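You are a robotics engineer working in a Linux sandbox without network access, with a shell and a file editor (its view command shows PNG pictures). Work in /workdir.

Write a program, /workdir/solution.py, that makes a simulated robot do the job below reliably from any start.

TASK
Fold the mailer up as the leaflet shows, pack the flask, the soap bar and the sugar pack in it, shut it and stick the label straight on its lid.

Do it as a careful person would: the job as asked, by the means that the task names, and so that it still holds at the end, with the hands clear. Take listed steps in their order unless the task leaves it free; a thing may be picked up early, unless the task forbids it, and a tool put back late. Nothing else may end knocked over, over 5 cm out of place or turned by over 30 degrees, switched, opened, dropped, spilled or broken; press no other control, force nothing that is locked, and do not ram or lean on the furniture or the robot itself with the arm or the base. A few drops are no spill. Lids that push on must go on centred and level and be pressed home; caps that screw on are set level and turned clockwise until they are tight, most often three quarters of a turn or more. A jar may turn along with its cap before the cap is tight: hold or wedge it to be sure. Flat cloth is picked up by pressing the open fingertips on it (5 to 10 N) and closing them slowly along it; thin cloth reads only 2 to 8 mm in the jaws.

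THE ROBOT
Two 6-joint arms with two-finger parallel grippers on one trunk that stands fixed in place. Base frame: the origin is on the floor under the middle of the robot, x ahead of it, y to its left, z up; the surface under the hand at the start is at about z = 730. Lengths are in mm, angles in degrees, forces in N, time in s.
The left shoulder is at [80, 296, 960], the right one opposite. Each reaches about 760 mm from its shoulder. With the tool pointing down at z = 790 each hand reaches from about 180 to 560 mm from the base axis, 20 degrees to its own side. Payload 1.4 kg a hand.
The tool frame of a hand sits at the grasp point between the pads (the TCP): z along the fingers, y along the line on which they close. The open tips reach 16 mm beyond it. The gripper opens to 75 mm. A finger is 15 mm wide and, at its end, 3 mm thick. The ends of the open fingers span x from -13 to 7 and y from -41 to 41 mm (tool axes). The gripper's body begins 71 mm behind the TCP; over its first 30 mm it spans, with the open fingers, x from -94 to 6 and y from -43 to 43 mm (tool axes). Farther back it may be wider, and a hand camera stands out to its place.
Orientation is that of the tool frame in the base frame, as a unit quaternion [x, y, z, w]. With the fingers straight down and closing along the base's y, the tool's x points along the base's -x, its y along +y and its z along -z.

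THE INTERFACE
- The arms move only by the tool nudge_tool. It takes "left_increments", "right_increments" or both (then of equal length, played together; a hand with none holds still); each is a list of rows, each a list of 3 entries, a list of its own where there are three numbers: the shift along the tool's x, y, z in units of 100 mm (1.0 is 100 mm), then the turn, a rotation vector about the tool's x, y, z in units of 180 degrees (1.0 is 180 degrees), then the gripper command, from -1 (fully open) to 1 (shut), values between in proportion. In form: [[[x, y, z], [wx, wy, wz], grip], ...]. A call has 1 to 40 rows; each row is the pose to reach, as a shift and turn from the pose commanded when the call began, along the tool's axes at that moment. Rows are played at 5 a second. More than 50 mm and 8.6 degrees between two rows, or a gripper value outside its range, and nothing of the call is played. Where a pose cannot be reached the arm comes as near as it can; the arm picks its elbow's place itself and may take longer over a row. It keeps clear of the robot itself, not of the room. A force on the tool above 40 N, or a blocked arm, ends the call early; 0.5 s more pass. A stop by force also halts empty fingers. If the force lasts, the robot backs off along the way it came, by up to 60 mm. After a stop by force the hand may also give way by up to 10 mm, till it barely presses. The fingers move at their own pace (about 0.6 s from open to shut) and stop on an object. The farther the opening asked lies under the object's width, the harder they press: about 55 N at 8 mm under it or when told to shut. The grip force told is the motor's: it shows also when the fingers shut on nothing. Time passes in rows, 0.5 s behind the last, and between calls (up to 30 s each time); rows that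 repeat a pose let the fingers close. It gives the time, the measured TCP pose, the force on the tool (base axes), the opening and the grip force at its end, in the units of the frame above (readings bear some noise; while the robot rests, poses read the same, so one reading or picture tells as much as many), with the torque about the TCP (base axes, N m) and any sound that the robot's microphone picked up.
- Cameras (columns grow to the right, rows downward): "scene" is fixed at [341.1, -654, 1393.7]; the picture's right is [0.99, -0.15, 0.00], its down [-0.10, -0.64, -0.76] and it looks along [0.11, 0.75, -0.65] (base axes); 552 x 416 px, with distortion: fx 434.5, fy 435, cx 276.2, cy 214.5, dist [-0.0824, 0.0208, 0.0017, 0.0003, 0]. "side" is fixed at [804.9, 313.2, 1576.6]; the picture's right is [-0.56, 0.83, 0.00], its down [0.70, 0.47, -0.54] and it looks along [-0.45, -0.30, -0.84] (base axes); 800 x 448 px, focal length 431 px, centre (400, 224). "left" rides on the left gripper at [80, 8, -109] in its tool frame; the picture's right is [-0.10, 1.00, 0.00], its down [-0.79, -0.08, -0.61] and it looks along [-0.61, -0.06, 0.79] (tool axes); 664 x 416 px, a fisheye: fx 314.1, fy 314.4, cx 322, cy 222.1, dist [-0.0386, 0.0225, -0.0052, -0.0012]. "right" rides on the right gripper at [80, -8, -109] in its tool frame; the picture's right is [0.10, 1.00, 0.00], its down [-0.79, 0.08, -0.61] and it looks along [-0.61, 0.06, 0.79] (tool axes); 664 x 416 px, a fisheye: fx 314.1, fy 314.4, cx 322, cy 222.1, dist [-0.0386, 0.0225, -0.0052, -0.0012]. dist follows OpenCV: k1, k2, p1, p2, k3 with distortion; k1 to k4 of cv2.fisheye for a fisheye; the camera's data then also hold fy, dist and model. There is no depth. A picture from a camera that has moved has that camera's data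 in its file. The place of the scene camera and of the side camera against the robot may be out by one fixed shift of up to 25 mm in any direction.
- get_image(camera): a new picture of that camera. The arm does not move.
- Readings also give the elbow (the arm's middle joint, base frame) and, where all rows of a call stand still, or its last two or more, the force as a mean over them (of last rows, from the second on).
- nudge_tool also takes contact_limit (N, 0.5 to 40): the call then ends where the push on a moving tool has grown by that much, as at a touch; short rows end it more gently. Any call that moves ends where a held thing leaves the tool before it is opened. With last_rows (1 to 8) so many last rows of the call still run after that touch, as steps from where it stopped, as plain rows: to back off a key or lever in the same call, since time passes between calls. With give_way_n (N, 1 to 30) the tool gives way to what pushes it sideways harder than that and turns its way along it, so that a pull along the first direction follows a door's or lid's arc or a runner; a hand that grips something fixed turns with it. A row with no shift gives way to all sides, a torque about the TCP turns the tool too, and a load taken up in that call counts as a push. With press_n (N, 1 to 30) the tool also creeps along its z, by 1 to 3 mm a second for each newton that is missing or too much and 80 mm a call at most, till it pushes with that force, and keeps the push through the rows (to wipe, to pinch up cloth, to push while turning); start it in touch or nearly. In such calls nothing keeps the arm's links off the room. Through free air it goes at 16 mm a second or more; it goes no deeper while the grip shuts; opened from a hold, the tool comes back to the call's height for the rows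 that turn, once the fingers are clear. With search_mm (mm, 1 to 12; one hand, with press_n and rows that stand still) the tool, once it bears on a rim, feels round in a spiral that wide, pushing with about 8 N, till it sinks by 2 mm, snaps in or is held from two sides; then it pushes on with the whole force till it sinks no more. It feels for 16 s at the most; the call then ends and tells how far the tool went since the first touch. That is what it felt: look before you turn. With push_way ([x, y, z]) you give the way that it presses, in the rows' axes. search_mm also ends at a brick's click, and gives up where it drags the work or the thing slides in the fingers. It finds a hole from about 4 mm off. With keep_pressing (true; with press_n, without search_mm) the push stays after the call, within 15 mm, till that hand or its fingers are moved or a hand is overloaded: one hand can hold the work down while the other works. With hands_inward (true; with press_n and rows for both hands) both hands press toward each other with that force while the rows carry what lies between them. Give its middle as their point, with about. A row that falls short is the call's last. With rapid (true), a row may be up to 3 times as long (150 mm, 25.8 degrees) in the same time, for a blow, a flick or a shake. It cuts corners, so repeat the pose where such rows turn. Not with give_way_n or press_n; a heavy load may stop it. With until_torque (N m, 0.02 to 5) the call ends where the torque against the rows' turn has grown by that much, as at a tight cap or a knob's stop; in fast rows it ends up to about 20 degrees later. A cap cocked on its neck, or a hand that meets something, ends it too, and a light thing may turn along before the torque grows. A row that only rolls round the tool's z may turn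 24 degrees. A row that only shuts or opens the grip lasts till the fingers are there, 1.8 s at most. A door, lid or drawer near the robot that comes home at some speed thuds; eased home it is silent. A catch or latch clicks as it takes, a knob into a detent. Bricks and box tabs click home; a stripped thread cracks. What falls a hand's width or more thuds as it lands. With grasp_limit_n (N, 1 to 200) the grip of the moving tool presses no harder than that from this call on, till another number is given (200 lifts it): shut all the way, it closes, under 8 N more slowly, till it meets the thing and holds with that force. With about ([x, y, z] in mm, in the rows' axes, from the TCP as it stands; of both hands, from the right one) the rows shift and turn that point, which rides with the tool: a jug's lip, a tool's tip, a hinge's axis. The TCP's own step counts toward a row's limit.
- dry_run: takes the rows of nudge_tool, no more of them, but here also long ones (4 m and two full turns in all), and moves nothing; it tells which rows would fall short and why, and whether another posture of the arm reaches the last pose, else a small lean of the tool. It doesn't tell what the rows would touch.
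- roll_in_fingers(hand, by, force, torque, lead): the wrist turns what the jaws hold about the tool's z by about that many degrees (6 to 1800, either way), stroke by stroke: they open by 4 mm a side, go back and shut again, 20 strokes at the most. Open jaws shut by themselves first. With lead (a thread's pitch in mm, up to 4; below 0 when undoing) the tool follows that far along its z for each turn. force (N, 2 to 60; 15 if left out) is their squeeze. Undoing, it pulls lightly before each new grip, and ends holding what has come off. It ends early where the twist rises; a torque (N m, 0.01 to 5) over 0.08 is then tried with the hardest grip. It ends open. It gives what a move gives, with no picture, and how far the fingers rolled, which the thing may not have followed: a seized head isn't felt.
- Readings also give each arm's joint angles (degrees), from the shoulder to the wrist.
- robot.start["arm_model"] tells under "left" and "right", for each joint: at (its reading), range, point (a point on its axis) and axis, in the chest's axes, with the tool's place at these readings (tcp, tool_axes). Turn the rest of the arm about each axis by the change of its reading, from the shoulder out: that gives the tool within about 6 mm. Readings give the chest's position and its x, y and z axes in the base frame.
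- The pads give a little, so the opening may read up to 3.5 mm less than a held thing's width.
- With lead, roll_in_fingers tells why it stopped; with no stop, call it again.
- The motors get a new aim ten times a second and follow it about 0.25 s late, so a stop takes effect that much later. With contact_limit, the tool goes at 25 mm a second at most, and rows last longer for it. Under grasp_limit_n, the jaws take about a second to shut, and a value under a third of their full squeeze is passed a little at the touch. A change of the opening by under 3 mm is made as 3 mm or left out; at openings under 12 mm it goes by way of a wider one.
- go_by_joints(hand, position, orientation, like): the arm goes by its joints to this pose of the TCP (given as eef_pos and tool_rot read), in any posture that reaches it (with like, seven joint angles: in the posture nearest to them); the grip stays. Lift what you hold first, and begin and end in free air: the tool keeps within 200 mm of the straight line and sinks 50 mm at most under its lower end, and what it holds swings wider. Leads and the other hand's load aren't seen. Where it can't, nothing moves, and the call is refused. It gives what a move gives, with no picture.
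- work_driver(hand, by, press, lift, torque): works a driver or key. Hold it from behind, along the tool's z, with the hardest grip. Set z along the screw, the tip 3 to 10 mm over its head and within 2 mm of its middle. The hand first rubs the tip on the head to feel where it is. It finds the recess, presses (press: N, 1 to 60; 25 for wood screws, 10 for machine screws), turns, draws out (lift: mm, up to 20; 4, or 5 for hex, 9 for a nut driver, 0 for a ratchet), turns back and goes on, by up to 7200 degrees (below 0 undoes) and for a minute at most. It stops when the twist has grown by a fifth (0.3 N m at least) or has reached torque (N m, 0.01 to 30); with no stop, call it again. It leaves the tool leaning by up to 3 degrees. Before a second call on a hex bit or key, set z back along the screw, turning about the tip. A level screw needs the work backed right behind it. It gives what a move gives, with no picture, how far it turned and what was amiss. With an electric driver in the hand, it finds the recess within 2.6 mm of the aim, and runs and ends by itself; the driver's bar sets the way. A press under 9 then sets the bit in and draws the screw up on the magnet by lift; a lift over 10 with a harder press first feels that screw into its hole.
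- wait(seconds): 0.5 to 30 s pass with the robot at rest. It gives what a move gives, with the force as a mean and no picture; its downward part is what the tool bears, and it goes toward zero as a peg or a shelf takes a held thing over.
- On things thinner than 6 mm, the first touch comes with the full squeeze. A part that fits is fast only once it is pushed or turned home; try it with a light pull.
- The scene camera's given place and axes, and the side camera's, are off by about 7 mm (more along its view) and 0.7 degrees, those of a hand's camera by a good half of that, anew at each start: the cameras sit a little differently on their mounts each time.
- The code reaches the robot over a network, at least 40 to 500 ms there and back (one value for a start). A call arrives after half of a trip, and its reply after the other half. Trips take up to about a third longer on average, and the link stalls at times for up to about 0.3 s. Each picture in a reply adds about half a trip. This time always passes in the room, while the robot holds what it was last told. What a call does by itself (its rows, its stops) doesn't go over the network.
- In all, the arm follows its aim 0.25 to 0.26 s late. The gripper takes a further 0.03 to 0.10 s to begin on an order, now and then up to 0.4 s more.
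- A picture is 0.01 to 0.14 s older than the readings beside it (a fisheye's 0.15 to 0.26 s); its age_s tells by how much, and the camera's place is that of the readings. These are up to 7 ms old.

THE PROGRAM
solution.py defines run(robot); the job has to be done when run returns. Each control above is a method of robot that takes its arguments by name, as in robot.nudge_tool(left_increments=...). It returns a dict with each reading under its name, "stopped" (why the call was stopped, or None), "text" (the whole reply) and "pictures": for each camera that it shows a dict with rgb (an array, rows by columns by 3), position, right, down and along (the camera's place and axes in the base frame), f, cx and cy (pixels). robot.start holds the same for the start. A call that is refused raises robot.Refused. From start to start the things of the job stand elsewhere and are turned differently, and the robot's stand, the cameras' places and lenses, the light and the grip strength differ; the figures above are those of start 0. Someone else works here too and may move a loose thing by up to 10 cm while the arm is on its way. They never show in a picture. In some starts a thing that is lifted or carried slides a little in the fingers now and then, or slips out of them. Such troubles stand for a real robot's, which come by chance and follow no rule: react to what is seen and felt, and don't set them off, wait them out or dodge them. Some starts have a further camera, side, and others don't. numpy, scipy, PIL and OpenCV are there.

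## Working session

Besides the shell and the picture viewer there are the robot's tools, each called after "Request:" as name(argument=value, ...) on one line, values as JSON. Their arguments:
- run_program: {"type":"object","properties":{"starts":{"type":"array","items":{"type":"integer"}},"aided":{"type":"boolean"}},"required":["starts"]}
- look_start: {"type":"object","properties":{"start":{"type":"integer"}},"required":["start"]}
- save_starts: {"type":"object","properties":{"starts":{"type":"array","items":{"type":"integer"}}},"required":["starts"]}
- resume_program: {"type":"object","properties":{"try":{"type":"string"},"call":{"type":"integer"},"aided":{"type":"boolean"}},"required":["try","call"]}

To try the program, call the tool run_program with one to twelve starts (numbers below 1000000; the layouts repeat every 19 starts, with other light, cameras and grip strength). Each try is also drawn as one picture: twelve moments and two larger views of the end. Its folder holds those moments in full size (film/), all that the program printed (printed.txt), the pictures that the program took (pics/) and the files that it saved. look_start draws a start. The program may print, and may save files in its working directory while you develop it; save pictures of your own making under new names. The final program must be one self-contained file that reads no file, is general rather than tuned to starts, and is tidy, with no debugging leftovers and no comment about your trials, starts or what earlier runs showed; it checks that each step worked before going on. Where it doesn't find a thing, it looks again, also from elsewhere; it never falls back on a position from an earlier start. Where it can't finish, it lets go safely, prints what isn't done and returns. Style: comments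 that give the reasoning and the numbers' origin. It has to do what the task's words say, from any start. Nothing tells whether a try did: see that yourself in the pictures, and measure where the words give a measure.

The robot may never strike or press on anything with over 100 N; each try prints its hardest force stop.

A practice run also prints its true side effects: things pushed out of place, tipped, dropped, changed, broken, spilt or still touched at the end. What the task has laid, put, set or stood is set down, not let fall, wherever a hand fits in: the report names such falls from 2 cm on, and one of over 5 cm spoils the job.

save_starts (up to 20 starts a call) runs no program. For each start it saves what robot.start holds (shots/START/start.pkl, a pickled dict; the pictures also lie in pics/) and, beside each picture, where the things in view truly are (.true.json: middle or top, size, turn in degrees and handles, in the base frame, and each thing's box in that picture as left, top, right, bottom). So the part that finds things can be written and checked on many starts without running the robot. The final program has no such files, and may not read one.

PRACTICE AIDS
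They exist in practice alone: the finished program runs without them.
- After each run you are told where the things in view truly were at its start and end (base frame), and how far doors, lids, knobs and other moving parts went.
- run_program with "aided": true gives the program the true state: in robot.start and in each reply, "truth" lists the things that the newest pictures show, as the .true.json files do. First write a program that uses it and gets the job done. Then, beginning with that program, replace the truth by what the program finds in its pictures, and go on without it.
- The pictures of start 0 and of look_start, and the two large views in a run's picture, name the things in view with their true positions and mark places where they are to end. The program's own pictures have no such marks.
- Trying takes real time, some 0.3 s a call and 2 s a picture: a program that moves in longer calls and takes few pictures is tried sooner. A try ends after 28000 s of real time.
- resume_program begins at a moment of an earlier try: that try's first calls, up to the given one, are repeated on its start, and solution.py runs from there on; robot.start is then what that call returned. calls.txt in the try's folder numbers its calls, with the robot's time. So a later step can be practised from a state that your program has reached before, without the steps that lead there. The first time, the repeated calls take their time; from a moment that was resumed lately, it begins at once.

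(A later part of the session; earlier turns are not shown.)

```bash
cd /workdir && cat > /tmp/e.py <<'EOF'
import sys; sys.path.insert(0,'/workdir/tools')
from ed import *
sub('fold',"opening=[60], speed=6, push=-force * UP, point=back)\n","opening=[60], speed=6, push=-force * UP, point=back)\n            self.park(other(hand))      # once the flap is let go, the box needs no backing\n")
put('job',"        if self.lacks('lid', 85):","        self.require('lid', 85)","""        if self.lacks('lid', 30):
            self.shift(site)
            self.park('right')
            self.shut('left', self.NIP + self.SHUT)
        elif self.lacks('lid', 85):
            self.back_up('right')
            self.shut('left', self.SHUT_ANEW)
""")
EOF
python3 /tmp/e.py; python3 tools/build.py shut && tools/mocks.sh 3 && N=4 tools/mocksum.sh 3;  tail -n 8 /tmp/mock/3.txt; python3 tools/build.py shut 88:3 17
```

```text
== 3 mock ok, calls 733, 77 s slides 0
[360] site 379 -48 -93 c1.2
[718] BAD left ['shut:1827', 'close:2370'] {'guard': -6}
[719] BAD left ['shut:1827', 'close:2370'] {'guard': -11}
[720] BAD left ['shut:1827', 'close:2370'] {'guard': -7}
[706] site 379 -48 -93 c0.0
[706] back wall -15 50 1
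[710] lid 50 0.6
[718] BAD left ['shut:1827', 'close:2370'] {'guard': -6}
[719] BAD left ['shut:1827', 'close:2370'] {'guard': -11}
[720] BAD left ['shut:1827', 'close:2370'] {'guard': -7}
[732] label 0 50 0 1
mock ok, calls 733, 77 s
resume 088_start3 call 674
```

Request:
resume_program(try="088_start3", call=674, aided=true)

```text
start 3: the program ran to its end; ended at 1897 s after 37 calls; force stops 0; side effects: po box flap is still touched; picture: runs/094_start3/film.png
truly, at the start (base frame, mm): mailer middle [279.0, 22.0, 731.0], turned -87.0 degrees; flask middle [273.0, 367.0, 740.0], turned 125.0 degrees; mailer inside top [283.0, 22.0, 733.0], turned -87.0 degrees; soap bar middle [460.0, 218.0, 740.0], turned -92.0 degrees; sugar pack middle [591.0, 226.0, 740.0], turned -151.0 degrees; label middle [549.0, -324.0, 805.0], turned -121.0 degrees; mailer right outer wall middle [287.0, -113.0, 731.0], turned to 0.0 degrees (shut 90.0, open 0.0); mailer right back ear middle [376.0, -99.0, 731.0], turned to 0.0 degrees (shut 90.0, open 0.0); mailer right wall top middle [289.0, -148.0, 731.0], turned to -0.0 degrees (shut 90.0, open 0.0); mailer right inner wall middle [291.0, -182.0, 732.0], turned to 0.0 degrees (shut 90.0, open 0.0); mailer left back ear middle [361.0, 153.0, 731.0], turned to 0.0 degrees (shut 90.0, open 0.0); mailer left wall top middle [269.0, 192.0, 731.0], turned to -0.0 degrees (shut 90.0, open 0.0); mailer left inner wall middle [267.0, 226.0, 732.0], turned to 0.0 degrees (shut 90.0, open 0.0); mailer left outer wall middle [271.0, 157.0, 731.0], turned to 0.0 degrees (shut 90.0, open 0.0); mailer right front ear middle [198.0, -109.0, 731.0], turned to -0.0 degrees (shut 90.0, open 0.0); mailer back wall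 middle [370.0, 27.0, 731.0], turned to -0.0 degrees (shut 90.0, open 0.0)
truly, at the end (base frame, mm): mailer middle [307.0, -39.0, 731.0], turned -97.0 degrees; flask middle [315.0, -42.0, 743.0], turned 174.0 degrees; mailer inside top [310.0, -40.0, 733.0], turned -97.0 degrees; soap bar middle [318.0, -97.0, 743.0], turned -5.0 degrees; sugar pack middle [333.0, 7.0, 743.0], turned 173.0 degrees; label middle [549.0, -324.0, 805.0], turned -121.0 degrees; mailer tuck flap middle [343.0, -44.0, 922.0], turned to 62.6 degrees (shut 90.0, open 0.0); mailer lid middle [367.0, -47.0, 852.0], turned to -0.4 degrees (shut 90.0, open 0.0); mailer left lid wing middle [355.0, 46.0, 853.0], turned to 94.5 degrees (shut 90.0, open 0.0); mailer right lid wing middle [333.0, -133.0, 853.0], turned to 95.5 degrees (shut 90.0, open 0.0); mailer back wall middle [365.0, -47.0, 763.0], turned to 89.5 degrees (shut 90.0, open 0.0); mailer left wall top middle [319.0, 60.0, 795.0], turned to 81.7 degrees (shut 90.0, open 0.0); mailer right wall top middle [294.0, -139.0, 795.0], turned to 81.5 degrees (shut 90.0, open 0.0); mailer front wall middle [248.0, -32.0, 763.0], turned to 89.6 degrees (shut 90.0, open 0.0); mailer left inner wall middle [318.0, 56.0, 764.0], turned to 97.6 degrees (shut 90.0, open 0.0); mailer left back ear middle [352.0, 56.0, 762.0], turned to 89.5 degrees (shut 90.0, open 0.0)
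truly, parts that move: mailer right outer wall turns from 90 (shut) to 0 (open) degrees: 0 at the start, 0 to 89.6 on the way, 89.6 at the end; mailer right back ear turns from 90 (shut) to 0 (open) degrees: 0 at the start, 0 to 0 on the way, 0 at the end; mailer right wall top turns from 90 (shut) to 0 (open) degrees: -0 at the start, -0 to 81.5 on the way, 81.5 at the end; mailer right inner wall turns from 90 (shut) to 0 (open) degrees: 0 at the start, 0 to 98 on the way, 98 at the end; mailer left back ear turns from 90 (shut) to 0 (open) degrees: 0 at the start, 0 to 89.5 on the way, 89.5 at the end; mailer left wall top turns from 90 (shut) to 0 (open) degrees: -0 at the start, -0 to 81.7 on the way, 81.7 at the end; mailer left inner wall turns from 90 (shut) to 0 (open) degrees: 0 at the start, 0 to 97.8 on the way, 97.6 at the end; mailer left outer wall turns from 90 (shut) to 0 (open) degrees: 0 at the start, 0 to 89.6 on the way, 89.6 at the end
```

```bash
cd /workdir && python3 /tmp/sl.py 094_start3 | tail -n +14
```

```text
(no output)
```

```bash
cd /workdir && python3 /tmp/sl.py 094_start3; sed -n 1827p /tmp/mock/sol.py; ALL=1 python3 tools/calls.py 94:3 684 712 2>&1 | cut -c1-200 | sed -E 's/ (lbe|rbe|lfe|rfe|liw|riw|lwt|rwt|low|row|bw|llw|rlw|fw)=[-0-9.]+//g'
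```

```text
[675] lid 40 1
[677] look l 99 off[-2 2 0] M[385, -62] -99 t0 l=-1 tf=60
[690] ODD ['stopped in row 13 (left hand): the held thing left the tool; the comma']
[705] ODD ['stopped in row 8 (left hand): the held thing left the tool; the comman']
[708] look ls 0 off[76 -21 -2] li~77 tu~99 WRONG li50/-0 tu70/63 M[307, -39] -97 t0 fw=89 l=-0 tf=62
[711] look slr 0 li~77 tu~99 M[307, -39] -97 t0 fw=89 l=-0 tf=62
[711] File "solution.py", line 2706, in experiment
 b.park('right'); b.shut('left', b.NIP + b.SHUT[:3] + ((45, 64, 14, 75, 0, -2),))
 File "solution.py", line 969, in check
 raise Failure(trouble)
<run_path>.Failure: the mailer cannot be made out
[711] MARK end
            self.go(hand, place(pitch, lid + ahead, tuck, lean, opening), opening=[opening], speed=6,
684 l 1,42,157 w54 M385,-62,-99 lw=95 rt=81 lt=82 ri=98 ro=90 rw=96 lo=90 li=98 ba=91 fr=90 lid=6 tu=119
685 l 3,35,157 w38 tu=123
686 l 3,24,152 w38 lid=11
687 l 3,7,143 w38 lid=22
688 l 4,-9,131 w38 lid=34
689 l 3,-11,129 w75 M372,-59,-98 lid=23 tu=72
690 l 8,2,98 w56 M364,-60,-98 lid=34 tu=91
691 l 9,-6,92 w60 lid=38 tu=88
692 l 9,23,119 w60 M365,-64,-99 t4 lid=12
693 l 11,25,116 w60 M366,-64,-99 t12 lid=22
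694 l 10,26,115 w60
695  M366,-64,-99 t14 lid=25
696 l 11,29,117 w61
697 l 11,29,109 w61 M369,-65,-99 t23 lid=35
698 l 12,33,113 w61
699 l 9,31,108 w61
700 l 11,34,112 w61
701 l 11,31,108 w61 M369,-65,-100 t25
702 l 11,34,112 w61 lid=38
703 l 8,31,107 w61
704 l 11,33,115 w61 M368,-65,-100 t22 lid=34
705 l 8,34,155 w60 M307,-39,-97 lid=-2 tu=66
706 l 11,35,171 w60 tu=63
```

```bash
cd /workdir && cat > /tmp/e.py <<'EOF'
import sys; sys.path.insert(0,'/workdir/tools')
from ed import *
put('fold',"        for lid, lean, force in ((70 + ahead",None,'''        # The back fingertip takes over and presses the lid home, but not one that has slipped from the jaws: that would tip the box.
        for lid, lean, force in ((70 + ahead, 30, 2.5), (73 + ahead, -10, 3), (90, -10, 5), (90, -10, 10)):
            if felt(back) > 55:
                R, _, back = jaws(pitch, lean, 60)
                self.go(hand, self.at(spot('lid', -34, lid), R, back), opening=[60], speed=6, push=-force * UP, point=back)
                self.park(other(hand))      # once the flap is let go, the box needs no backing
        self.dwell()
        # A wing that has landed on an item holds the lid 15 mm up. That is hard to see from above, but the finger feels it.
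        for aside in (3, -3, 3, -3):
            if 68 < felt(back) < 83:
                self.go(hand, self.here(hand), push=-3 * UP, point=back)
                self.go(hand, self.here(hand), push=self.tracker.M[:3, :3] @ [aside, 0, -14], point=back, hold=8)
        reached, T = felt(back), self.arms[hand].true_pose()
        self.go(hand, T, opening=[75])
        self.go(hand, pose((TABLE + 205 - T[2, 3]) * UP) @ T, speed=10)
        lid, tuck = (91, 88) if reached > 83 else (77, 99) if reached > 68 else (max(reached - 38, 0), 66)
        self.look(hand, 'scene', moved=8, changed={'lid': lid, 'tuck': tuck}, spread=1 if reached > 68 else 5, otherwise={'lid': 53, 'tuck': 66})
''')
sub('fold',"return self.at((0, Y, Z), rot('x', lean)","return self.at((SIDES[hand] * 18, Y, Z), rot('x', lean)")
sub('fold',"for lean in (-15, -5) for pitch in (50, 40, 60)","for lean in (-25, -15, -5) for pitch in (50, 40, 60)")
sub('/workdir/exp/shut.py',"((45, 64, 14, 75, 0, -2),)","((52, 88, 18, 54, 0, -3.5), (64, 70, 26, 66, 0, -3.5), (75, 64, 30, 70, 0, -3.5))")
EOF
python3 /tmp/e.py; python3 tools/build.py shut && tools/mocks.sh 3 && N=4 tools/mocksum.sh 3;  tail -n 5 /tmp/mock/3.txt; python3 tools/build.py shut 88:3 17
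```

```text
== 3 mock ok, calls 735, 71 s slides 0
[360] site 379 -48 -93 c1.2
[721] BAD left ['shut:1827', 'close:2373'] {'guard': -6}
[708] back wall -25 50 1
[712] lid 20 1
[721] BAD left ['shut:1827', 'close:2373'] {'guard': -6}
[734] label 0 50 0 1
mock ok, calls 735, 71 s
resume 088_start3 call 674
```

Request:
resume_program(try="088_start3", call=674, aided=true)

```text
start 3: the program ran to its end; ended at 1971 s after 63 calls; force stops 0; side effects: none; picture: runs/095_start3/film.png
truly, at the start (base frame, mm): mailer middle [279.0, 22.0, 731.0], turned -87.0 degrees; flask middle [273.0, 367.0, 740.0], turned 125.0 degrees; mailer inside top [283.0, 22.0, 733.0], turned -87.0 degrees; soap bar middle [460.0, 218.0, 740.0], turned -92.0 degrees; sugar pack middle [591.0, 226.0, 740.0], turned -151.0 degrees; label middle [549.0, -324.0, 805.0], turned -121.0 degrees; mailer right outer wall middle [287.0, -113.0, 731.0], turned to 0.0 degrees (shut 90.0, open 0.0); mailer right back ear middle [376.0, -99.0, 731.0], turned to 0.0 degrees (shut 90.0, open 0.0); mailer right wall top middle [289.0, -148.0, 731.0], turned to -0.0 degrees (shut 90.0, open 0.0); mailer right inner wall middle [291.0, -182.0, 732.0], turned to 0.0 degrees (shut 90.0, open 0.0); mailer left back ear middle [361.0, 153.0, 731.0], turned to 0.0 degrees (shut 90.0, open 0.0); mailer left wall top middle [269.0, 192.0, 731.0], turned to -0.0 degrees (shut 90.0, open 0.0); mailer left inner wall middle [267.0, 226.0, 732.0], turned to 0.0 degrees (shut 90.0, open 0.0); mailer left outer wall middle [271.0, 157.0, 731.0], turned to 0.0 degrees (shut 90.0, open 0.0); mailer right front ear middle [198.0, -109.0, 731.0], turned to -0.0 degrees (shut 90.0, open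 0.0); mailer back wall middle [370.0, 27.0, 731.0], turned to -0.0 degrees (shut 90.0, open 0.0)
truly, at the end (base frame, mm): mailer middle [375.0, -61.0, 731.0], turned -102.0 degrees; flask middle [384.0, -63.0, 743.0], turned 168.0 degrees; mailer inside top [379.0, -62.0, 733.0], turned -102.0 degrees; soap bar middle [381.0, -118.0, 743.0], turned -10.0 degrees; sugar pack middle [406.0, -16.0, 743.0], turned 168.0 degrees; label middle [549.0, -324.0, 805.0], turned -121.0 degrees; mailer right wall top middle [355.0, -159.0, 795.0], turned to 81.3 degrees (shut 90.0, open 0.0); mailer right outer wall middle [354.0, -162.0, 763.0], turned to 89.6 degrees (shut 90.0, open 0.0); mailer right inner wall middle [355.0, -155.0, 765.0], turned to 98.0 degrees (shut 90.0, open 0.0); mailer right lid wing middle [358.0, -149.0, 769.0], turned to 95.5 degrees (shut 90.0, open 0.0); label feeder middle [600.0, -355.0, 767.0], turned -121.0 degrees; mailer lid middle [375.0, -61.0, 792.0], turned to 91.5 degrees (shut 90.0, open 0.0); mailer left wall top middle [395.0, 37.0, 795.0], turned to 81.6 degrees (shut 90.0, open 0.0); mailer back wall middle [432.0, -73.0, 763.0], turned to 90.8 degrees (shut 90.0, open 0.0); mailer front wall middle [317.0, -49.0, 763.0], turned to 89.3 degrees (shut 90.0, open 0.0); mailer tuck flap middle [320.0, -50.0, 762.0], turned to 88.1 degrees (shut 90.0, open 0.0)
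truly, parts that move: mailer right outer wall turns from 90 (shut) to 0 (open) degrees: 0 at the start, 0 to 89.6 on the way, 89.6 at the end; mailer right back ear turns from 90 (shut) to 0 (open) degrees: 0 at the start, 0 to 0 on the way, 0 at the end; mailer right wall top turns from 90 (shut) to 0 (open) degrees: -0 at the start, -0 to 81.3 on the way, 81.3 at the end; mailer right inner wall turns from 90 (shut) to 0 (open) degrees: 0 at the start, 0 to 98 on the way, 98 at the end; mailer left back ear turns from 90 (shut) to 0 (open) degrees: 0 at the start, 0 to 89.5 on the way, 89.5 at the end; mailer left wall top turns from 90 (shut) to 0 (open) degrees: -0 at the start, -0 to 81.6 on the way, 81.6 at the end; mailer left inner wall turns from 90 (shut) to 0 (open) degrees: 0 at the start, 0 to 97.8 on the way, 97.7 at the end; mailer left outer wall turns from 90 (shut) to 0 (open) degrees: 0 at the start, 0 to 89.6 on the way, 89.6 at the end
```

```bash
cd /workdir && python3 /tmp/sl.py 095_start3
```

```text
[675] lid 40 1
[677] look l 71 off[-2 3 0] M[385, -62] -99 t0 l=-1 tf=60
[700] look ls 263 li~91 tu~88 M[382, -60] -99 t0 fw=90 l=53 tf=58
[705] look ls 399 li~56 tu~59 lw~97 rw~93 M[382, -60] -99 t0 fw=90 l=53 tf=58
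[710] look rs 115 li~56 tu~58 lw~97 rw~93 M[382, -60] -99 t0 fw=90 l=53 tf=58
[710] site 378 -59 -100 c0
[710] back wall -25 50 1
[712] look r 105 off[-3 -3 0] M[382, -60] -99 t0 fw=90 l=53 tf=58
[713] r [19 88 51][19 88 51] f39 M[382, -60] -99 t0 fw=90 l=53 tf=58
[714] r [20 61 45][20 61 45] f40 M[380, -60] -99 t0 fw=90 l=53 tf=58
[714] lid 20 1
[716] look l 76 M[380, -60] -99 t0 fw=90 l=53 tf=58
[717] l [3 -71 142][3 -17 142] f0 M[380, -60] -99 t0 fw=90 l=53 tf=58
[718] l [4 -69 131][4 -15 131] f0 M[380, -60] -99 t0 fw=90 l=53 tf=58
[719] l [4 -69 118][4 -15 118] f0 M[380, -60] -99 t0 fw=90 l=55 tf=58
[720] l [2 -65 105][2 0 121] f0 M[380, -60] -99 t0 fw=90 l=55 tf=76
[721] l [2 -54 103][3 9 123] f0 M[380, -60] -99 t0 fw=90 l=53 tf=92
[722] l [2 -41 106][1 22 128] f0 M[380, -60, 732] -99 t0 fw=90 l=49 tf=107
[723] l [2 -30 108][2 27 129] f1 M[381, -60, 732] -99 t1 fw=90 l=47 tf=118
[724] l [1 -24 112][0 13 127] f1 M[383, -60, 732] -100 t1 fw=90 l=45 tf=121
[725] l [1 -33 75][0 1 95] f3 M[384, -60, 732] -100 t0 fw=90 l=65 tf=124
[726] l [2 -34 62][1 -2 86] f2 M[384, -60] -100 t0 fw=90 l=74 tf=124
[727] l [5 -59 62][3 -8 94] f0 M[377, -60] -101 t0 fw=87 l=69 tf=102
[729] l [4 -71 85][4 -11 77] f0 M[374, -61] -102 t0 fw=89 l=81 tf=96
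[730] l [4 -72 73][5 -12 64] f0 M[374, -61] -102 t0 fw=89 l=91 tf=88
[731] l [4 -73 73][4 -13 64] f0 M[374, -61] -102 t0 fw=89 l=91 tf=88
[733] l [4 -83 76][4 -10 64] f0 M[375, -61] -102 t0 fw=89 l=91 tf=88
[734] l [6 -81 195][7 -7 184] f0 M[375, -61] -102 t0 fw=89 l=91 tf=88
[736] look ls 436 li~91 tu~88 M[375, -61] -102 t0 fw=89 l=91 tf=88
[736] label 0 50 0 1
[737] MARK end
```

```bash
cd /workdir
python3 tools/build.py all && timeout 570 tools/mocks.sh 9 15 11 6 7 13 17 8; N=4 tools/mocksum.sh 9 15 11 6 7 13 17 8
```

```text
== 9 mock ok, calls 864, 119 s slides 0
[389] site 403 92 -85 c1.2
== 15 mock ok, calls 857, 111 s slides 0
[407] site 405 42 -84 c1.2
== 11 mock ok, calls 833, 102 s slides 0
[382] site 360 -14 -82 c1.2
== 6 mock ok, calls 773, 83 s slides 0
[347] site 374 -78 -90 c1.2
== 7 mock ok, calls 772, 86 s slides 0
[356] site 381 -53 -86 c1.2
== 13 mock ok, calls 762, 85 s slides 0
[345] site 383 13 -84 c1.2
== 17 mock ok, calls 763, 80 s slides 0
[330] site 382 38 -98 c1.2
== 8 mock ok, calls 871, 123 s slides 0
[421] site 396 30 -91 c1.2
```

Request:
run_program(starts=[22,27,28,34,74,56,49,63,45,51,21,24], aided=true)

```text
start 22: the program ran to its end; ended at 2272 s after 932 calls; force stops 0; side effects: none; picture: runs/096_start22/film.png
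truly, at the start (base frame, mm): mailer middle [279.0, 22.0, 731.0], turned -87.0 degrees; flask middle [273.0, 367.0, 740.0], turned 125.0 degrees; mailer inside top [283.0, 22.0, 733.0], turned -87.0 degrees; soap bar middle [460.0, 218.0, 740.0], turned -92.0 degrees; sugar pack middle [591.0, 226.0, 740.0], turned -151.0 degrees; label middle [549.0, -324.0, 805.0], turned -121.0 degrees; mailer right outer wall middle [287.0, -113.0, 731.0], turned to 0.0 degrees (shut 90.0, open 0.0); mailer right back ear middle [376.0, -99.0, 731.0], turned to 0.0 degrees (shut 90.0, open 0.0); mailer right wall top middle [289.0, -148.0, 731.0], turned to -0.0 degrees (shut 90.0, open 0.0); mailer right inner wall middle [291.0, -182.0, 732.0], turned to 0.0 degrees (shut 90.0, open 0.0); mailer right front ear middle [198.0, -109.0, 731.0], turned to -0.0 degrees (shut 90.0, open 0.0); mailer back wall middle [370.0, 27.0, 731.0], turned to -0.0 degrees (shut 90.0, open 0.0); mailer right lid wing middle [466.0, -83.0, 731.0], turned to 0.0 degrees (shut 90.0, open 0.0); mailer left inner wall middle [267.0, 226.0, 732.0], turned to 0.0 degrees (shut 90.0, open 0.0); mailer left wall top middle [269.0, 192.0, 731.0], turned to -0.0 degrees (shut 90.0, open 0.0); mailer front wall middle [189.0, 17.0, 731.0], turned to -0.0 degrees (shut 90.0, open 0.0)
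truly, at the end (base frame, mm): mailer middle [378.0, -5.0, 731.0], turned -98.0 degrees; flask middle [383.0, -5.0, 743.0], turned 170.0 degrees; mailer inside top [382.0, -5.0, 733.0], turned -98.0 degrees; sugar pack middle [399.0, 51.0, 743.0], turned 169.0 degrees; label middle [376.0, -17.0, 794.0], turned -98.0 degrees; mailer right wall top middle [363.0, -104.0, 795.0], turned to 80.5 degrees (shut 90.0, open 0.0); mailer left wall top middle [392.0, 94.0, 795.0], turned to 82.1 degrees (shut 90.0, open 0.0); mailer left front ear middle [360.0, 99.0, 762.0], turned to 89.5 degrees (shut 90.0, open 0.0); mailer right outer wall middle [363.0, -107.0, 763.0], turned to 89.6 degrees (shut 90.0, open 0.0); mailer right front ear middle [331.0, -99.0, 762.0], turned to 89.5 degrees (shut 90.0, open 0.0); mailer right inner wall middle [364.0, -100.0, 765.0], turned to 98.7 degrees (shut 90.0, open 0.0); mailer left outer wall middle [393.0, 98.0, 763.0], turned to 89.6 degrees (shut 90.0, open 0.0); mailer right back ear middle [395.0, -108.0, 761.0], turned to 89.5 degrees (shut 90.0, open 0.0); label feeder middle [600.0, -355.0, 767.0], turned -121.0 degrees; mailer right lid wing middle [366.0, -93.0, 769.0], turned to 96.9 degrees (shut 90.0, open 0.0); mailer left inner wall middle [392.0, 91.0, 764.0], turned to 97.1 degrees (shut 90.0, open 0.0)
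truly, parts that move: mailer right outer wall turns from 90 (shut) to 0 (open) degrees: 0 at the start, 0 to 90.1 on the way, 89.6 at the end; mailer right back ear turns from 90 (shut) to 0 (open) degrees: 0 at the start, 0 to 172 on the way, 89.5 at the end; mailer right wall top turns from 90 (shut) to 0 (open) degrees: -0 at the start, -3.1 to 100.1 on the way, 80.5 at the end; mailer right inner wall turns from 90 (shut) to 0 (open) degrees: 0 at the start, 0 to 113.9 on the way, 98.7 at the end; mailer right front ear turns from 90 (shut) to 0 (open) degrees: -0 at the start, -9.5 to 172 on the way, 89.5 at the end; mailer back wall turns from 90 (shut) to 0 (open) degrees: -0 at the start, -0.4 to 91.2 on the way, 90.9 at the end; mailer right lid wing turns from 90 (shut) to 0 (open) degrees: 0 at the start, 0 to 162 on the way, 96.9 at the end; mailer left inner wall turns from 90 (shut) to 0 (open) degrees: 0 at the start, 0 to 120.5 on the way, 97.1 at the end

start 27: the program ran to its end; ended at 2611 s after 975 calls; force stops 0; side effects: none; picture: runs/096_start27/film.png
truly, at the start (base frame, mm): mailer middle [236.0, -50.0, 731.0], turned -100.0 degrees; flask middle [293.0, 355.0, 740.0], turned 125.0 degrees; mailer inside top [240.0, -51.0, 733.0], turned -100.0 degrees; soap bar middle [430.0, 192.0, 740.0], turned -173.0 degrees; sugar pack middle [452.0, 344.0, 740.0], turned 125.0 degrees; label middle [375.0, -287.0, 805.0], turned -125.0 degrees; mailer back wall middle [326.0, -66.0, 731.0], turned to -0.0 degrees (shut 90.0, open 0.0); mailer left outer wall middle [260.0, 83.0, 731.0], turned to -0.0 degrees (shut 90.0, open 0.0); mailer left back ear middle [346.0, 58.0, 731.0], turned to 0.0 degrees (shut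 90.0, open 0.0); mailer front wall middle [147.0, -34.0, 731.0], turned to 0.0 degrees (shut 90.0, open 0.0); mailer lid middle [413.0, -82.0, 731.0], turned to -0.0 degrees (shut 90.0, open 0.0); mailer left wall top middle [266.0, 117.0, 731.0], turned to 0.0 degrees (shut 90.0, open 0.0); mailer right back ear middle [302.0, -190.0, 731.0], turned to 0.0 degrees (shut 90.0, open 0.0); mailer right outer wall middle [212.0, -183.0, 731.0], turned to -0.0 degrees (shut 90.0, open 0.0); mailer left front ear middle [171.0, 90.0, 731.0], turned to -0.0 degrees (shut 90.0, open 0.0); mailer left lid wing middle [434.0, 31.0, 731.0], turned to 0.0 degrees (shut 90.0, open 0.0)
truly, at the end (base frame, mm): mailer middle [363.0, 71.0, 731.0], turned -77.0 degrees; flask middle [367.0, 73.0, 743.0], turned -167.0 degrees; mailer inside top [366.0, 72.0, 733.0], turned -77.0 degrees; soap bar middle [382.0, 19.0, 743.0], turned -167.0 degrees; sugar pack middle [363.0, 130.0, 743.0], turned -171.0 degrees; label middle [368.0, 56.0, 794.0], turned -77.0 degrees; label feeder middle [425.0, -321.0, 767.0], turned -125.0 degrees; mailer left wall top middle [339.0, 168.0, 795.0], turned to 82.2 degrees (shut 90.0, open 0.0); mailer left outer wall middle [339.0, 172.0, 763.0], turned to 89.6 degrees (shut 90.0, open 0.0); mailer left back ear middle [371.0, 176.0, 761.0], turned to 89.5 degrees (shut 90.0, open 0.0); mailer left inner wall middle [340.0, 165.0, 764.0], turned to 97.1 degrees (shut 90.0, open 0.0); mailer left lid wing middle [343.0, 158.0, 769.0], turned to 96.6 degrees (shut 90.0, open 0.0); mailer lid middle [363.0, 71.0, 792.0], turned to 91.4 degrees (shut 90.0, open 0.0); mailer back wall middle [419.0, 85.0, 763.0], turned to 90.9 degrees (shut 90.0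, open 0.0); mailer tuck flap middle [308.0, 58.0, 762.0], turned to 88.2 degrees (shut 90.0, open 0.0); mailer front wall middle [305.0, 57.0, 763.0], turned to 89.4 degrees (shut 90.0, open 0.0)
truly, parts that move: mailer back wall turns from 90 (shut) to 0 (open) degrees: -0 at the start, -0.2 to 91.2 on the way, 90.9 at the end; mailer left outer wall turns from 90 (shut) to 0 (open) degrees: -0 at the start, -0 to 90.4 on the way, 89.6 at the end; mailer left back ear turns from 90 (shut) to 0 (open) degrees: 0 at the start, 0 to 165.9 on the way, 89.5 at the end; mailer front wall turns from 90 (shut) to 0 (open) degrees: 0 at the start, 0 to 142.6 on the way, 89.4 at the end; mailer lid turns from 90 (shut) to 0 (open) degrees: -0 at the start, -1.7 to 91.5 on the way, 91.4 at the end; mailer left wall top turns from 90 (shut) to 0 (open) degrees: 0 at the start, -3 to 97.8 on the way, 82.2 at the end; mailer right back ear turns from 90 (shut) to 0 (open) degrees: 0 at the start, 0 to 172 on the way, 89.5 at the end; mailer right outer wall turns from 90 (shut) to 0 (open) degrees: -0 at the start, -0 to 89.7 on the way, 89.6 at the end

start 28: the program ran to its end; ended at 2332 s after 893 calls; force stops 1, the hardest at 40 N; side effects: none; picture: runs/096_start28/film.png
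truly, at the start (base frame, mm): mailer middle [243.0, 152.0, 731.0], turned -82.0 degrees; flask middle [220.0, 512.0, 740.0], turned 95.0 degrees; mailer inside top [247.0, 153.0, 733.0], turned -82.0 degrees; soap bar middle [499.0, 383.0, 740.0], turned 90.0 degrees; sugar pack middle [399.0, 474.0, 740.0], turned -50.0 degrees; label middle [378.0, -180.0, 805.0], turned -91.0 degrees; mailer right wall top middle [266.0, -16.0, 731.0], turned to 0.0 degrees (shut 90.0, open 0.0); mailer right outer wall middle [261.0, 18.0, 731.0], turned to -0.0 degrees (shut 90.0, open 0.0); mailer right inner wall middle [270.0, -50.0, 731.0], turned to 0.0 degrees (shut 90.0, open 0.0); mailer right back ear middle [348.0, 39.0, 731.0], turned to 0.0 degrees (shut 90.0, open 0.0); mailer right front ear middle [172.0, 16.0, 731.0], turned to -0.0 degrees (shut 90.0, open 0.0); mailer left back ear middle [315.0, 289.0, 731.0], turned to 0.0 degrees (shut 90.0, open 0.0); mailer left lid wing middle [407.0, 290.0, 731.0], turned to 0.0 degrees (shut 90.0, open 0.0); mailer left inner wall middle [217.0, 355.0, 731.0], turned to 0.0 degrees (shut 90.0, open 0.0); mailer left wall top middle [221.0, 321.0, 731.0], turned to 0.0 degrees (shut 90.0, open 0.0); mailer back wall middle [333.0, 164.0, 731.0], turned to -0.0 degrees (shut 90.0, open 0.0)
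truly, at the end (base frame, mm): mailer middle [367.0, 85.0, 731.0], turned -90.0 degrees; flask middle [370.0, 88.0, 743.0], turned 5.0 degrees; mailer inside top [371.0, 85.0, 733.0], turned -90.0 degrees; soap bar middle [378.0, 33.0, 743.0], turned 0.0 degrees; sugar pack middle [381.0, 138.0, 743.0], turned 3.0 degrees; label middle [369.0, 71.0, 794.0], turned -92.0 degrees; mailer left wall top middle [367.0, 186.0, 795.0], turned to 82.7 degrees (shut 90.0, open 0.0); mailer left front ear middle [334.0, 185.0, 762.0], turned to 89.5 degrees (shut 90.0, open 0.0); mailer left outer wall middle [367.0, 189.0, 763.0], turned to 89.6 degrees (shut 90.0, open 0.0); mailer left inner wall middle [367.0, 182.0, 764.0], turned to 96.6 degrees (shut 90.0, open 0.0); mailer left lid wing middle [367.0, 175.0, 769.0], turned to 95.7 degrees (shut 90.0, open 0.0); mailer left back ear middle [399.0, 186.0, 761.0], turned to 89.5 degrees (shut 90.0, open 0.0); label feeder middle [438.0, -180.0, 767.0], turned -91.0 degrees; mailer lid middle [368.0, 85.0, 792.0], turned to 91.3 degrees (shut 90.0, open 0.0); mailer front wall middle [308.0, 85.0, 763.0], turned to 89.4 degrees (shut 90.0, open 0.0); mailer tuck flap middle [311.0, 85.0, 762.0], turned to 88.3 degrees (shut 90.0, open 0.0)
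truly, parts that move: mailer right wall top turns from 90 (shut) to 0 (open) degrees: 0 at the start, -2.7 to 90.3 on the way, 80.6 at the end; mailer right outer wall turns from 90 (shut) to 0 (open) degrees: -0 at the start, -0.1 to 90.4 on the way, 89.6 at the end; mailer right inner wall turns from 90 (shut) to 0 (open) degrees: 0 at the start, 0 to 119.7 on the way, 98.6 at the end; mailer right back ear turns from 90 (shut) to 0 (open) degrees: 0 at the start, 0 to 170.5 on the way, 89.5 at the end; mailer right front ear turns from 90 (shut) to 0 (open) degrees: -0 at the start, -13 to 172 on the way, 89.5 at the end; mailer left back ear turns from 90 (shut) to 0 (open) degrees: 0 at the start, 0 to 172 on the way, 89.5 at the end; mailer left lid wing turns from 90 (shut) to 0 (open) degrees: 0 at the start, 0 to 161 on the way, 95.7 at the end; mailer left inner wall turns from 90 (shut) to 0 (open) degrees: 0 at the start, 0 to 121.6 on the way, 96.6 at the end

start 34: the program ran to its end; ended at 2286 s after 856 calls; force stops 0; side effects: none; picture: runs/096_start34/film.png
truly, at the start (base frame, mm): mailer middle [275.0, 162.0, 731.0], turned -84.0 degrees; flask middle [353.0, 447.0, 740.0], turned 4.0 degrees; mailer inside top [279.0, 162.0, 733.0], turned -84.0 degrees; soap bar middle [491.0, 427.0, 740.0], turned 73.0 degrees; sugar pack middle [225.0, 452.0, 740.0], turned -96.0 degrees; label middle [243.0, -300.0, 805.0], turned -65.0 degrees; mailer right outer wall middle [290.0, 28.0, 731.0], turned to -0.0 degrees (shut 90.0, open 0.0); mailer right wall top middle [294.0, -7.0, 731.0], turned to 0.0 degrees (shut 90.0, open 0.0); mailer right front ear middle [200.0, 27.0, 731.0], turned to -0.0 degrees (shut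 90.0, open 0.0); mailer right inner wall middle [298.0, -41.0, 731.0], turned to 0.0 degrees (shut 90.0, open 0.0); mailer right back ear middle [378.0, 47.0, 731.0], turned to 0.0 degrees (shut 90.0, open 0.0); mailer front wall middle [185.0, 152.0, 731.0], turned to 0.0 degrees (shut 90.0, open 0.0); mailer back wall middle [365.0, 172.0, 731.0], turned to -0.0 degrees (shut 90.0, open 0.0); mailer left outer wall middle [260.0, 296.0, 731.0], turned to -0.0 degrees (shut 90.0, open 0.0); mailer left wall top middle [256.0, 331.0, 731.0], turned to 0.0 degrees (shut 90.0, open 0.0); mailer left inner wall middle [252.0, 365.0, 731.0], turned to 0.0 degrees (shut 90.0, open 0.0)
truly, at the end (base frame, mm): mailer middle [360.0, -59.0, 731.0], turned -87.0 degrees; flask middle [368.0, -64.0, 743.0], turned 4.0 degrees; mailer inside top [364.0, -59.0, 733.0], turned -87.0 degrees; soap bar middle [379.0, -120.0, 743.0], turned 7.0 degrees; sugar pack middle [373.0, -4.0, 743.0], turned -177.0 degrees; label middle [359.0, -73.0, 794.0], turned -87.0 degrees; label feeder middle [297.0, -274.0, 767.0], turned -65.0 degrees; mailer right wall top middle [366.0, -159.0, 795.0], turned to 81.2 degrees (shut 90.0, open 0.0); mailer right front ear middle [333.0, -161.0, 762.0], turned to 89.5 degrees (shut 90.0, open 0.0); mailer right outer wall middle [366.0, -163.0, 763.0], turned to 89.6 degrees (shut 90.0, open 0.0); mailer right inner wall middle [365.0, -156.0, 765.0], turned to 98.1 degrees (shut 90.0, open 0.0); mailer right lid wing middle [366.0, -150.0, 769.0], turned to 93.1 degrees (shut 90.0, open 0.0); mailer right back ear middle [398.0, -157.0, 761.0], turned to 89.5 degrees (shut 90.0, open 0.0); mailer lid middle [360.0, -59.0, 792.0], turned to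 91.3 degrees (shut 90.0, open 0.0); mailer front wall middle [301.0, -63.0, 763.0], turned to 89.4 degrees (shut 90.0, open 0.0); mailer tuck flap middle [304.0, -63.0, 762.0], turned to 88.3 degrees (shut 90.0, open 0.0)
truly, parts that move: mailer right outer wall turns from 90 (shut) to 0 (open) degrees: -0 at the start, -0 to 89.8 on the way, 89.6 at the end; mailer right wall top turns from 90 (shut) to 0 (open) degrees: 0 at the start, -2.6 to 102.5 on the way, 81.2 at the end; mailer right front ear turns from 90 (shut) to 0 (open) degrees: -0 at the start, -11.9 to 172 on the way, 89.5 at the end; mailer right inner wall turns from 90 (shut) to 0 (open) degrees: 0 at the start, 0 to 129.5 on the way, 98.1 at the end; mailer right back ear turns from 90 (shut) to 0 (open) degrees: 0 at the start, -0.1 to 169 on the way, 89.5 at the end; mailer front wall turns from 90 (shut) to 0 (open) degrees: 0 at the start, 0 to 141.9 on the way, 89.4 at the end; mailer back wall turns from 90 (shut) to 0 (open) degrees: -0 at the start, -0.1 to 91.2 on the way, 91 at the end; mailer left outer wall turns from 90 (shut) to 0 (open) degrees: -0 at the start, -0 to 90.4 on the way, 89.6 at the end

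start 74: the program ran to its end; ended at 2145 s after 776 calls; force stops 1, the hardest at 100 N; side effects: none; picture: runs/096_start74/film.png
truly, at the start (base frame, mm): mailer middle [272.0, 58.0, 731.0], turned -86.0 degrees; flask middle [428.0, 362.0, 740.0], turned -63.0 degrees; mailer inside top [276.0, 58.0, 733.0], turned -86.0 degrees; soap bar middle [545.0, 387.0, 740.0], turned -166.0 degrees; sugar pack middle [405.0, 496.0, 740.0], turned 137.0 degrees; label middle [462.0, -276.0, 805.0], turned -110.0 degrees; mailer right outer wall middle [282.0, -77.0, 731.0], turned to -0.0 degrees (shut 90.0, open 0.0); mailer right wall top middle [284.0, -111.0, 731.0], turned to 0.0 degrees (shut 90.0, open 0.0); mailer right front ear middle [192.0, -75.0, 731.0], turned to -0.0 degrees (shut 90.0, open 0.0); mailer right back ear middle [370.0, -61.0, 731.0], turned to 0.0 degrees (shut 90.0, open 0.0); mailer front wall middle [182.0, 51.0, 731.0], turned to -0.0 degrees (shut 90.0, open 0.0); mailer back wall middle [362.0, 65.0, 731.0], turned to -0.0 degrees (shut 90.0, open 0.0); mailer right inner wall middle [287.0, -146.0, 731.0], turned to 0.0 degrees (shut 90.0, open 0.0); mailer right lid wing middle [460.0, -44.0, 731.0], turned to 0.0 degrees (shut 90.0, open 0.0); mailer lid middle [451.0, 71.0, 731.0], turned to -0.0 degrees (shut 90.0, open 0.0); mailer left outer wall middle [262.0, 193.0, 731.0], turned to -0.0 degrees (shut 90.0, open 0.0)
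truly, at the end (base frame, mm): mailer middle [347.0, 11.0, 731.0], turned -95.0 degrees; flask middle [355.0, 10.0, 743.0], turned -6.0 degrees; mailer inside top [351.0, 11.0, 733.0], turned -95.0 degrees; soap bar middle [357.0, -47.0, 743.0], turned 174.0 degrees; sugar pack middle [364.0, 66.0, 743.0], turned 173.0 degrees; label middle [347.0, 1.0, 794.0], turned -95.0 degrees; label feeder middle [518.0, -297.0, 767.0], turned -110.0 degrees; mailer left wall top middle [356.0, 111.0, 795.0], turned to 80.4 degrees (shut 90.0, open 0.0); mailer left front ear middle [323.0, 114.0, 762.0], turned to 89.5 degrees (shut 90.0, open 0.0); mailer right wall top middle [337.0, -88.0, 795.0], turned to 82.0 degrees (shut 90.0, open 0.0); mailer left outer wall middle [356.0, 114.0, 763.0], turned to 89.6 degrees (shut 90.0, open 0.0); mailer left inner wall middle [356.0, 107.0, 765.0], turned to 98.8 degrees (shut 90.0, open 0.0); mailer left lid wing middle [356.0, 101.0, 769.0], turned to 95.1 degrees (shut 90.0, open 0.0); mailer right outer wall middle [337.0, -92.0, 763.0], turned to 89.6 degrees (shut 90.0, open 0.0); mailer right front ear middle [304.0, -85.0, 762.0], turned to 89.5 degrees (shut 90.0, open 0.0); mailer right inner wall middle [338.0, -85.0, 764.0], turned to 97.3 degrees (shut 90.0, open 0.0)
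truly, parts that move: mailer right outer wall turns from 90 (shut) to 0 (open) degrees: -0 at the start, -0.1 to 90.4 on the way, 89.6 at the end; mailer right wall top turns from 90 (shut) to 0 (open) degrees: 0 at the start, -2.8 to 105 on the way, 82 at the end; mailer right front ear turns from 90 (shut) to 0 (open) degrees: -0 at the start, -10.8 to 172 on the way, 89.5 at the end; mailer right back ear turns from 90 (shut) to 0 (open) degrees: 0 at the start, 0 to 170.5 on the way, 89.5 at the end; mailer front wall turns from 90 (shut) to 0 (open) degrees: -0 at the start, -0 to 141.4 on the way, 89.4 at the end; mailer back wall turns from 90 (shut) to 0 (open) degrees: -0 at the start, -0 to 91.3 on the way, 90.9 at the end; mailer right inner wall turns from 90 (shut) to 0 (open) degrees: 0 at the start, -1.5 to 120.4 on the way, 97.3 at the end; mailer right lid wing turns from 90 (shut) to 0 (open) degrees: 0 at the start, 0 to 161.2 on the way, 95.7 at the end

start 56: the program ran to its end; ended at 2640 s after 989 calls; force stops 0; side effects: none; picture: runs/096_start56/film.png
truly, at the start (base frame, mm): mailer middle [319.0, 78.0, 731.0], turned -95.0 degrees; flask middle [308.0, 396.0, 740.0], turned -51.0 degrees; mailer inside top [323.0, 77.0, 733.0], turned -95.0 degrees; soap bar middle [447.0, 454.0, 740.0], turned -7.0 degrees; sugar pack middle [563.0, 371.0, 740.0], turned 5.0 degrees; label middle [403.0, -198.0, 805.0], turned -64.0 degrees; mailer front wall middle [229.0, 86.0, 731.0], turned to 0.0 degrees (shut 90.0, open 0.0); mailer right front ear middle [219.0, -40.0, 731.0], turned to -0.0 degrees (shut 90.0, open 0.0); mailer right outer wall middle [307.0, -57.0, 731.0], turned to -0.0 degrees (shut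 90.0, open 0.0); mailer right wall top middle [304.0, -91.0, 731.0], turned to 0.0 degrees (shut 90.0, open 0.0); mailer left inner wall middle [336.0, 281.0, 731.0], turned to 0.0 degrees (shut 90.0, open 0.0); mailer back wall middle [409.0, 70.0, 731.0], turned to -0.0 degrees (shut 90.0, open 0.0); mailer right back ear middle [397.0, -56.0, 731.0], turned to 0.0 degrees (shut 90.0, open 0.0); mailer right inner wall middle [301.0, -126.0, 731.0], turned to 0.0 degrees (shut 90.0, open 0.0); mailer left wall top middle [334.0, 247.0, 731.0], turned to 0.0 degrees (shut 90.0, open 0.0); mailer left front ear middle [241.0, 211.0, 731.0], turned to -0.0 degrees (shut 90.0, open 0.0)
truly, at the end (base frame, mm): mailer middle [343.0, 73.0, 731.0], turned -92.0 degrees; flask middle [350.0, 69.0, 743.0], turned -2.0 degrees; mailer inside top [347.0, 73.0, 733.0], turned -92.0 degrees; soap bar middle [353.0, 13.0, 743.0], turned 1.0 degrees; sugar pack middle [351.0, 126.0, 743.0], turned -3.0 degrees; label middle [345.0, 58.0, 794.0], turned -92.0 degrees; mailer left wall top middle [347.0, 173.0, 795.0], turned to 81.6 degrees (shut 90.0, open 0.0); mailer left outer wall middle [347.0, 176.0, 763.0], turned to 89.6 degrees (shut 90.0, open 0.0); mailer left front ear middle [314.0, 174.0, 762.0], turned to 89.5 degrees (shut 90.0, open 0.0); mailer left inner wall middle [347.0, 169.0, 764.0], turned to 97.7 degrees (shut 90.0, open 0.0); mailer left lid wing middle [347.0, 162.0, 769.0], turned to 96.3 degrees (shut 90.0, open 0.0); mailer left back ear middle [379.0, 171.0, 761.0], turned to 89.6 degrees (shut 90.0, open 0.0); label feeder middle [456.0, -171.0, 767.0], turned -64.0 degrees; mailer lid middle [344.0, 73.0, 792.0], turned to 91.5 degrees (shut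 90.0, open 0.0); mailer front wall middle [284.0, 75.0, 763.0], turned to 89.4 degrees (shut 90.0, open 0.0); mailer tuck flap middle [287.0, 75.0, 762.0], turned to 88.1 degrees (shut 90.0, open 0.0)
truly, parts that move: mailer front wall turns from 90 (shut) to 0 (open) degrees: 0 at the start, 0 to 141 on the way, 89.4 at the end; mailer right front ear turns from 90 (shut) to 0 (open) degrees: -0 at the start, -10 to 172 on the way, 89.5 at the end; mailer right outer wall turns from 90 (shut) to 0 (open) degrees: -0 at the start, -0.1 to 89.8 on the way, 89.6 at the end; mailer right wall top turns from 90 (shut) to 0 (open) degrees: 0 at the start, -2.7 to 113.5 on the way, 83 at the end; mailer left inner wall turns from 90 (shut) to 0 (open) degrees: 0 at the start, 0 to 121.8 on the way, 97.7 at the end; mailer back wall turns from 90 (shut) to 0 (open) degrees: -0 at the start, -0.1 to 91.3 on the way, 90.8 at the end; mailer right back ear turns from 90 (shut) to 0 (open) degrees: 0 at the start, 0 to 172 on the way, 89.5 at the end; mailer right inner wall turns from 90 (shut) to 0 (open) degrees: 0 at the start, -3.9 to 122 on the way, 96.3 at the end

start 49: the program ran to its end; ended at 2641 s after 1075 calls; force stops 1, the hardest at 40 N; side effects: none; picture: runs/096_start49/film.png
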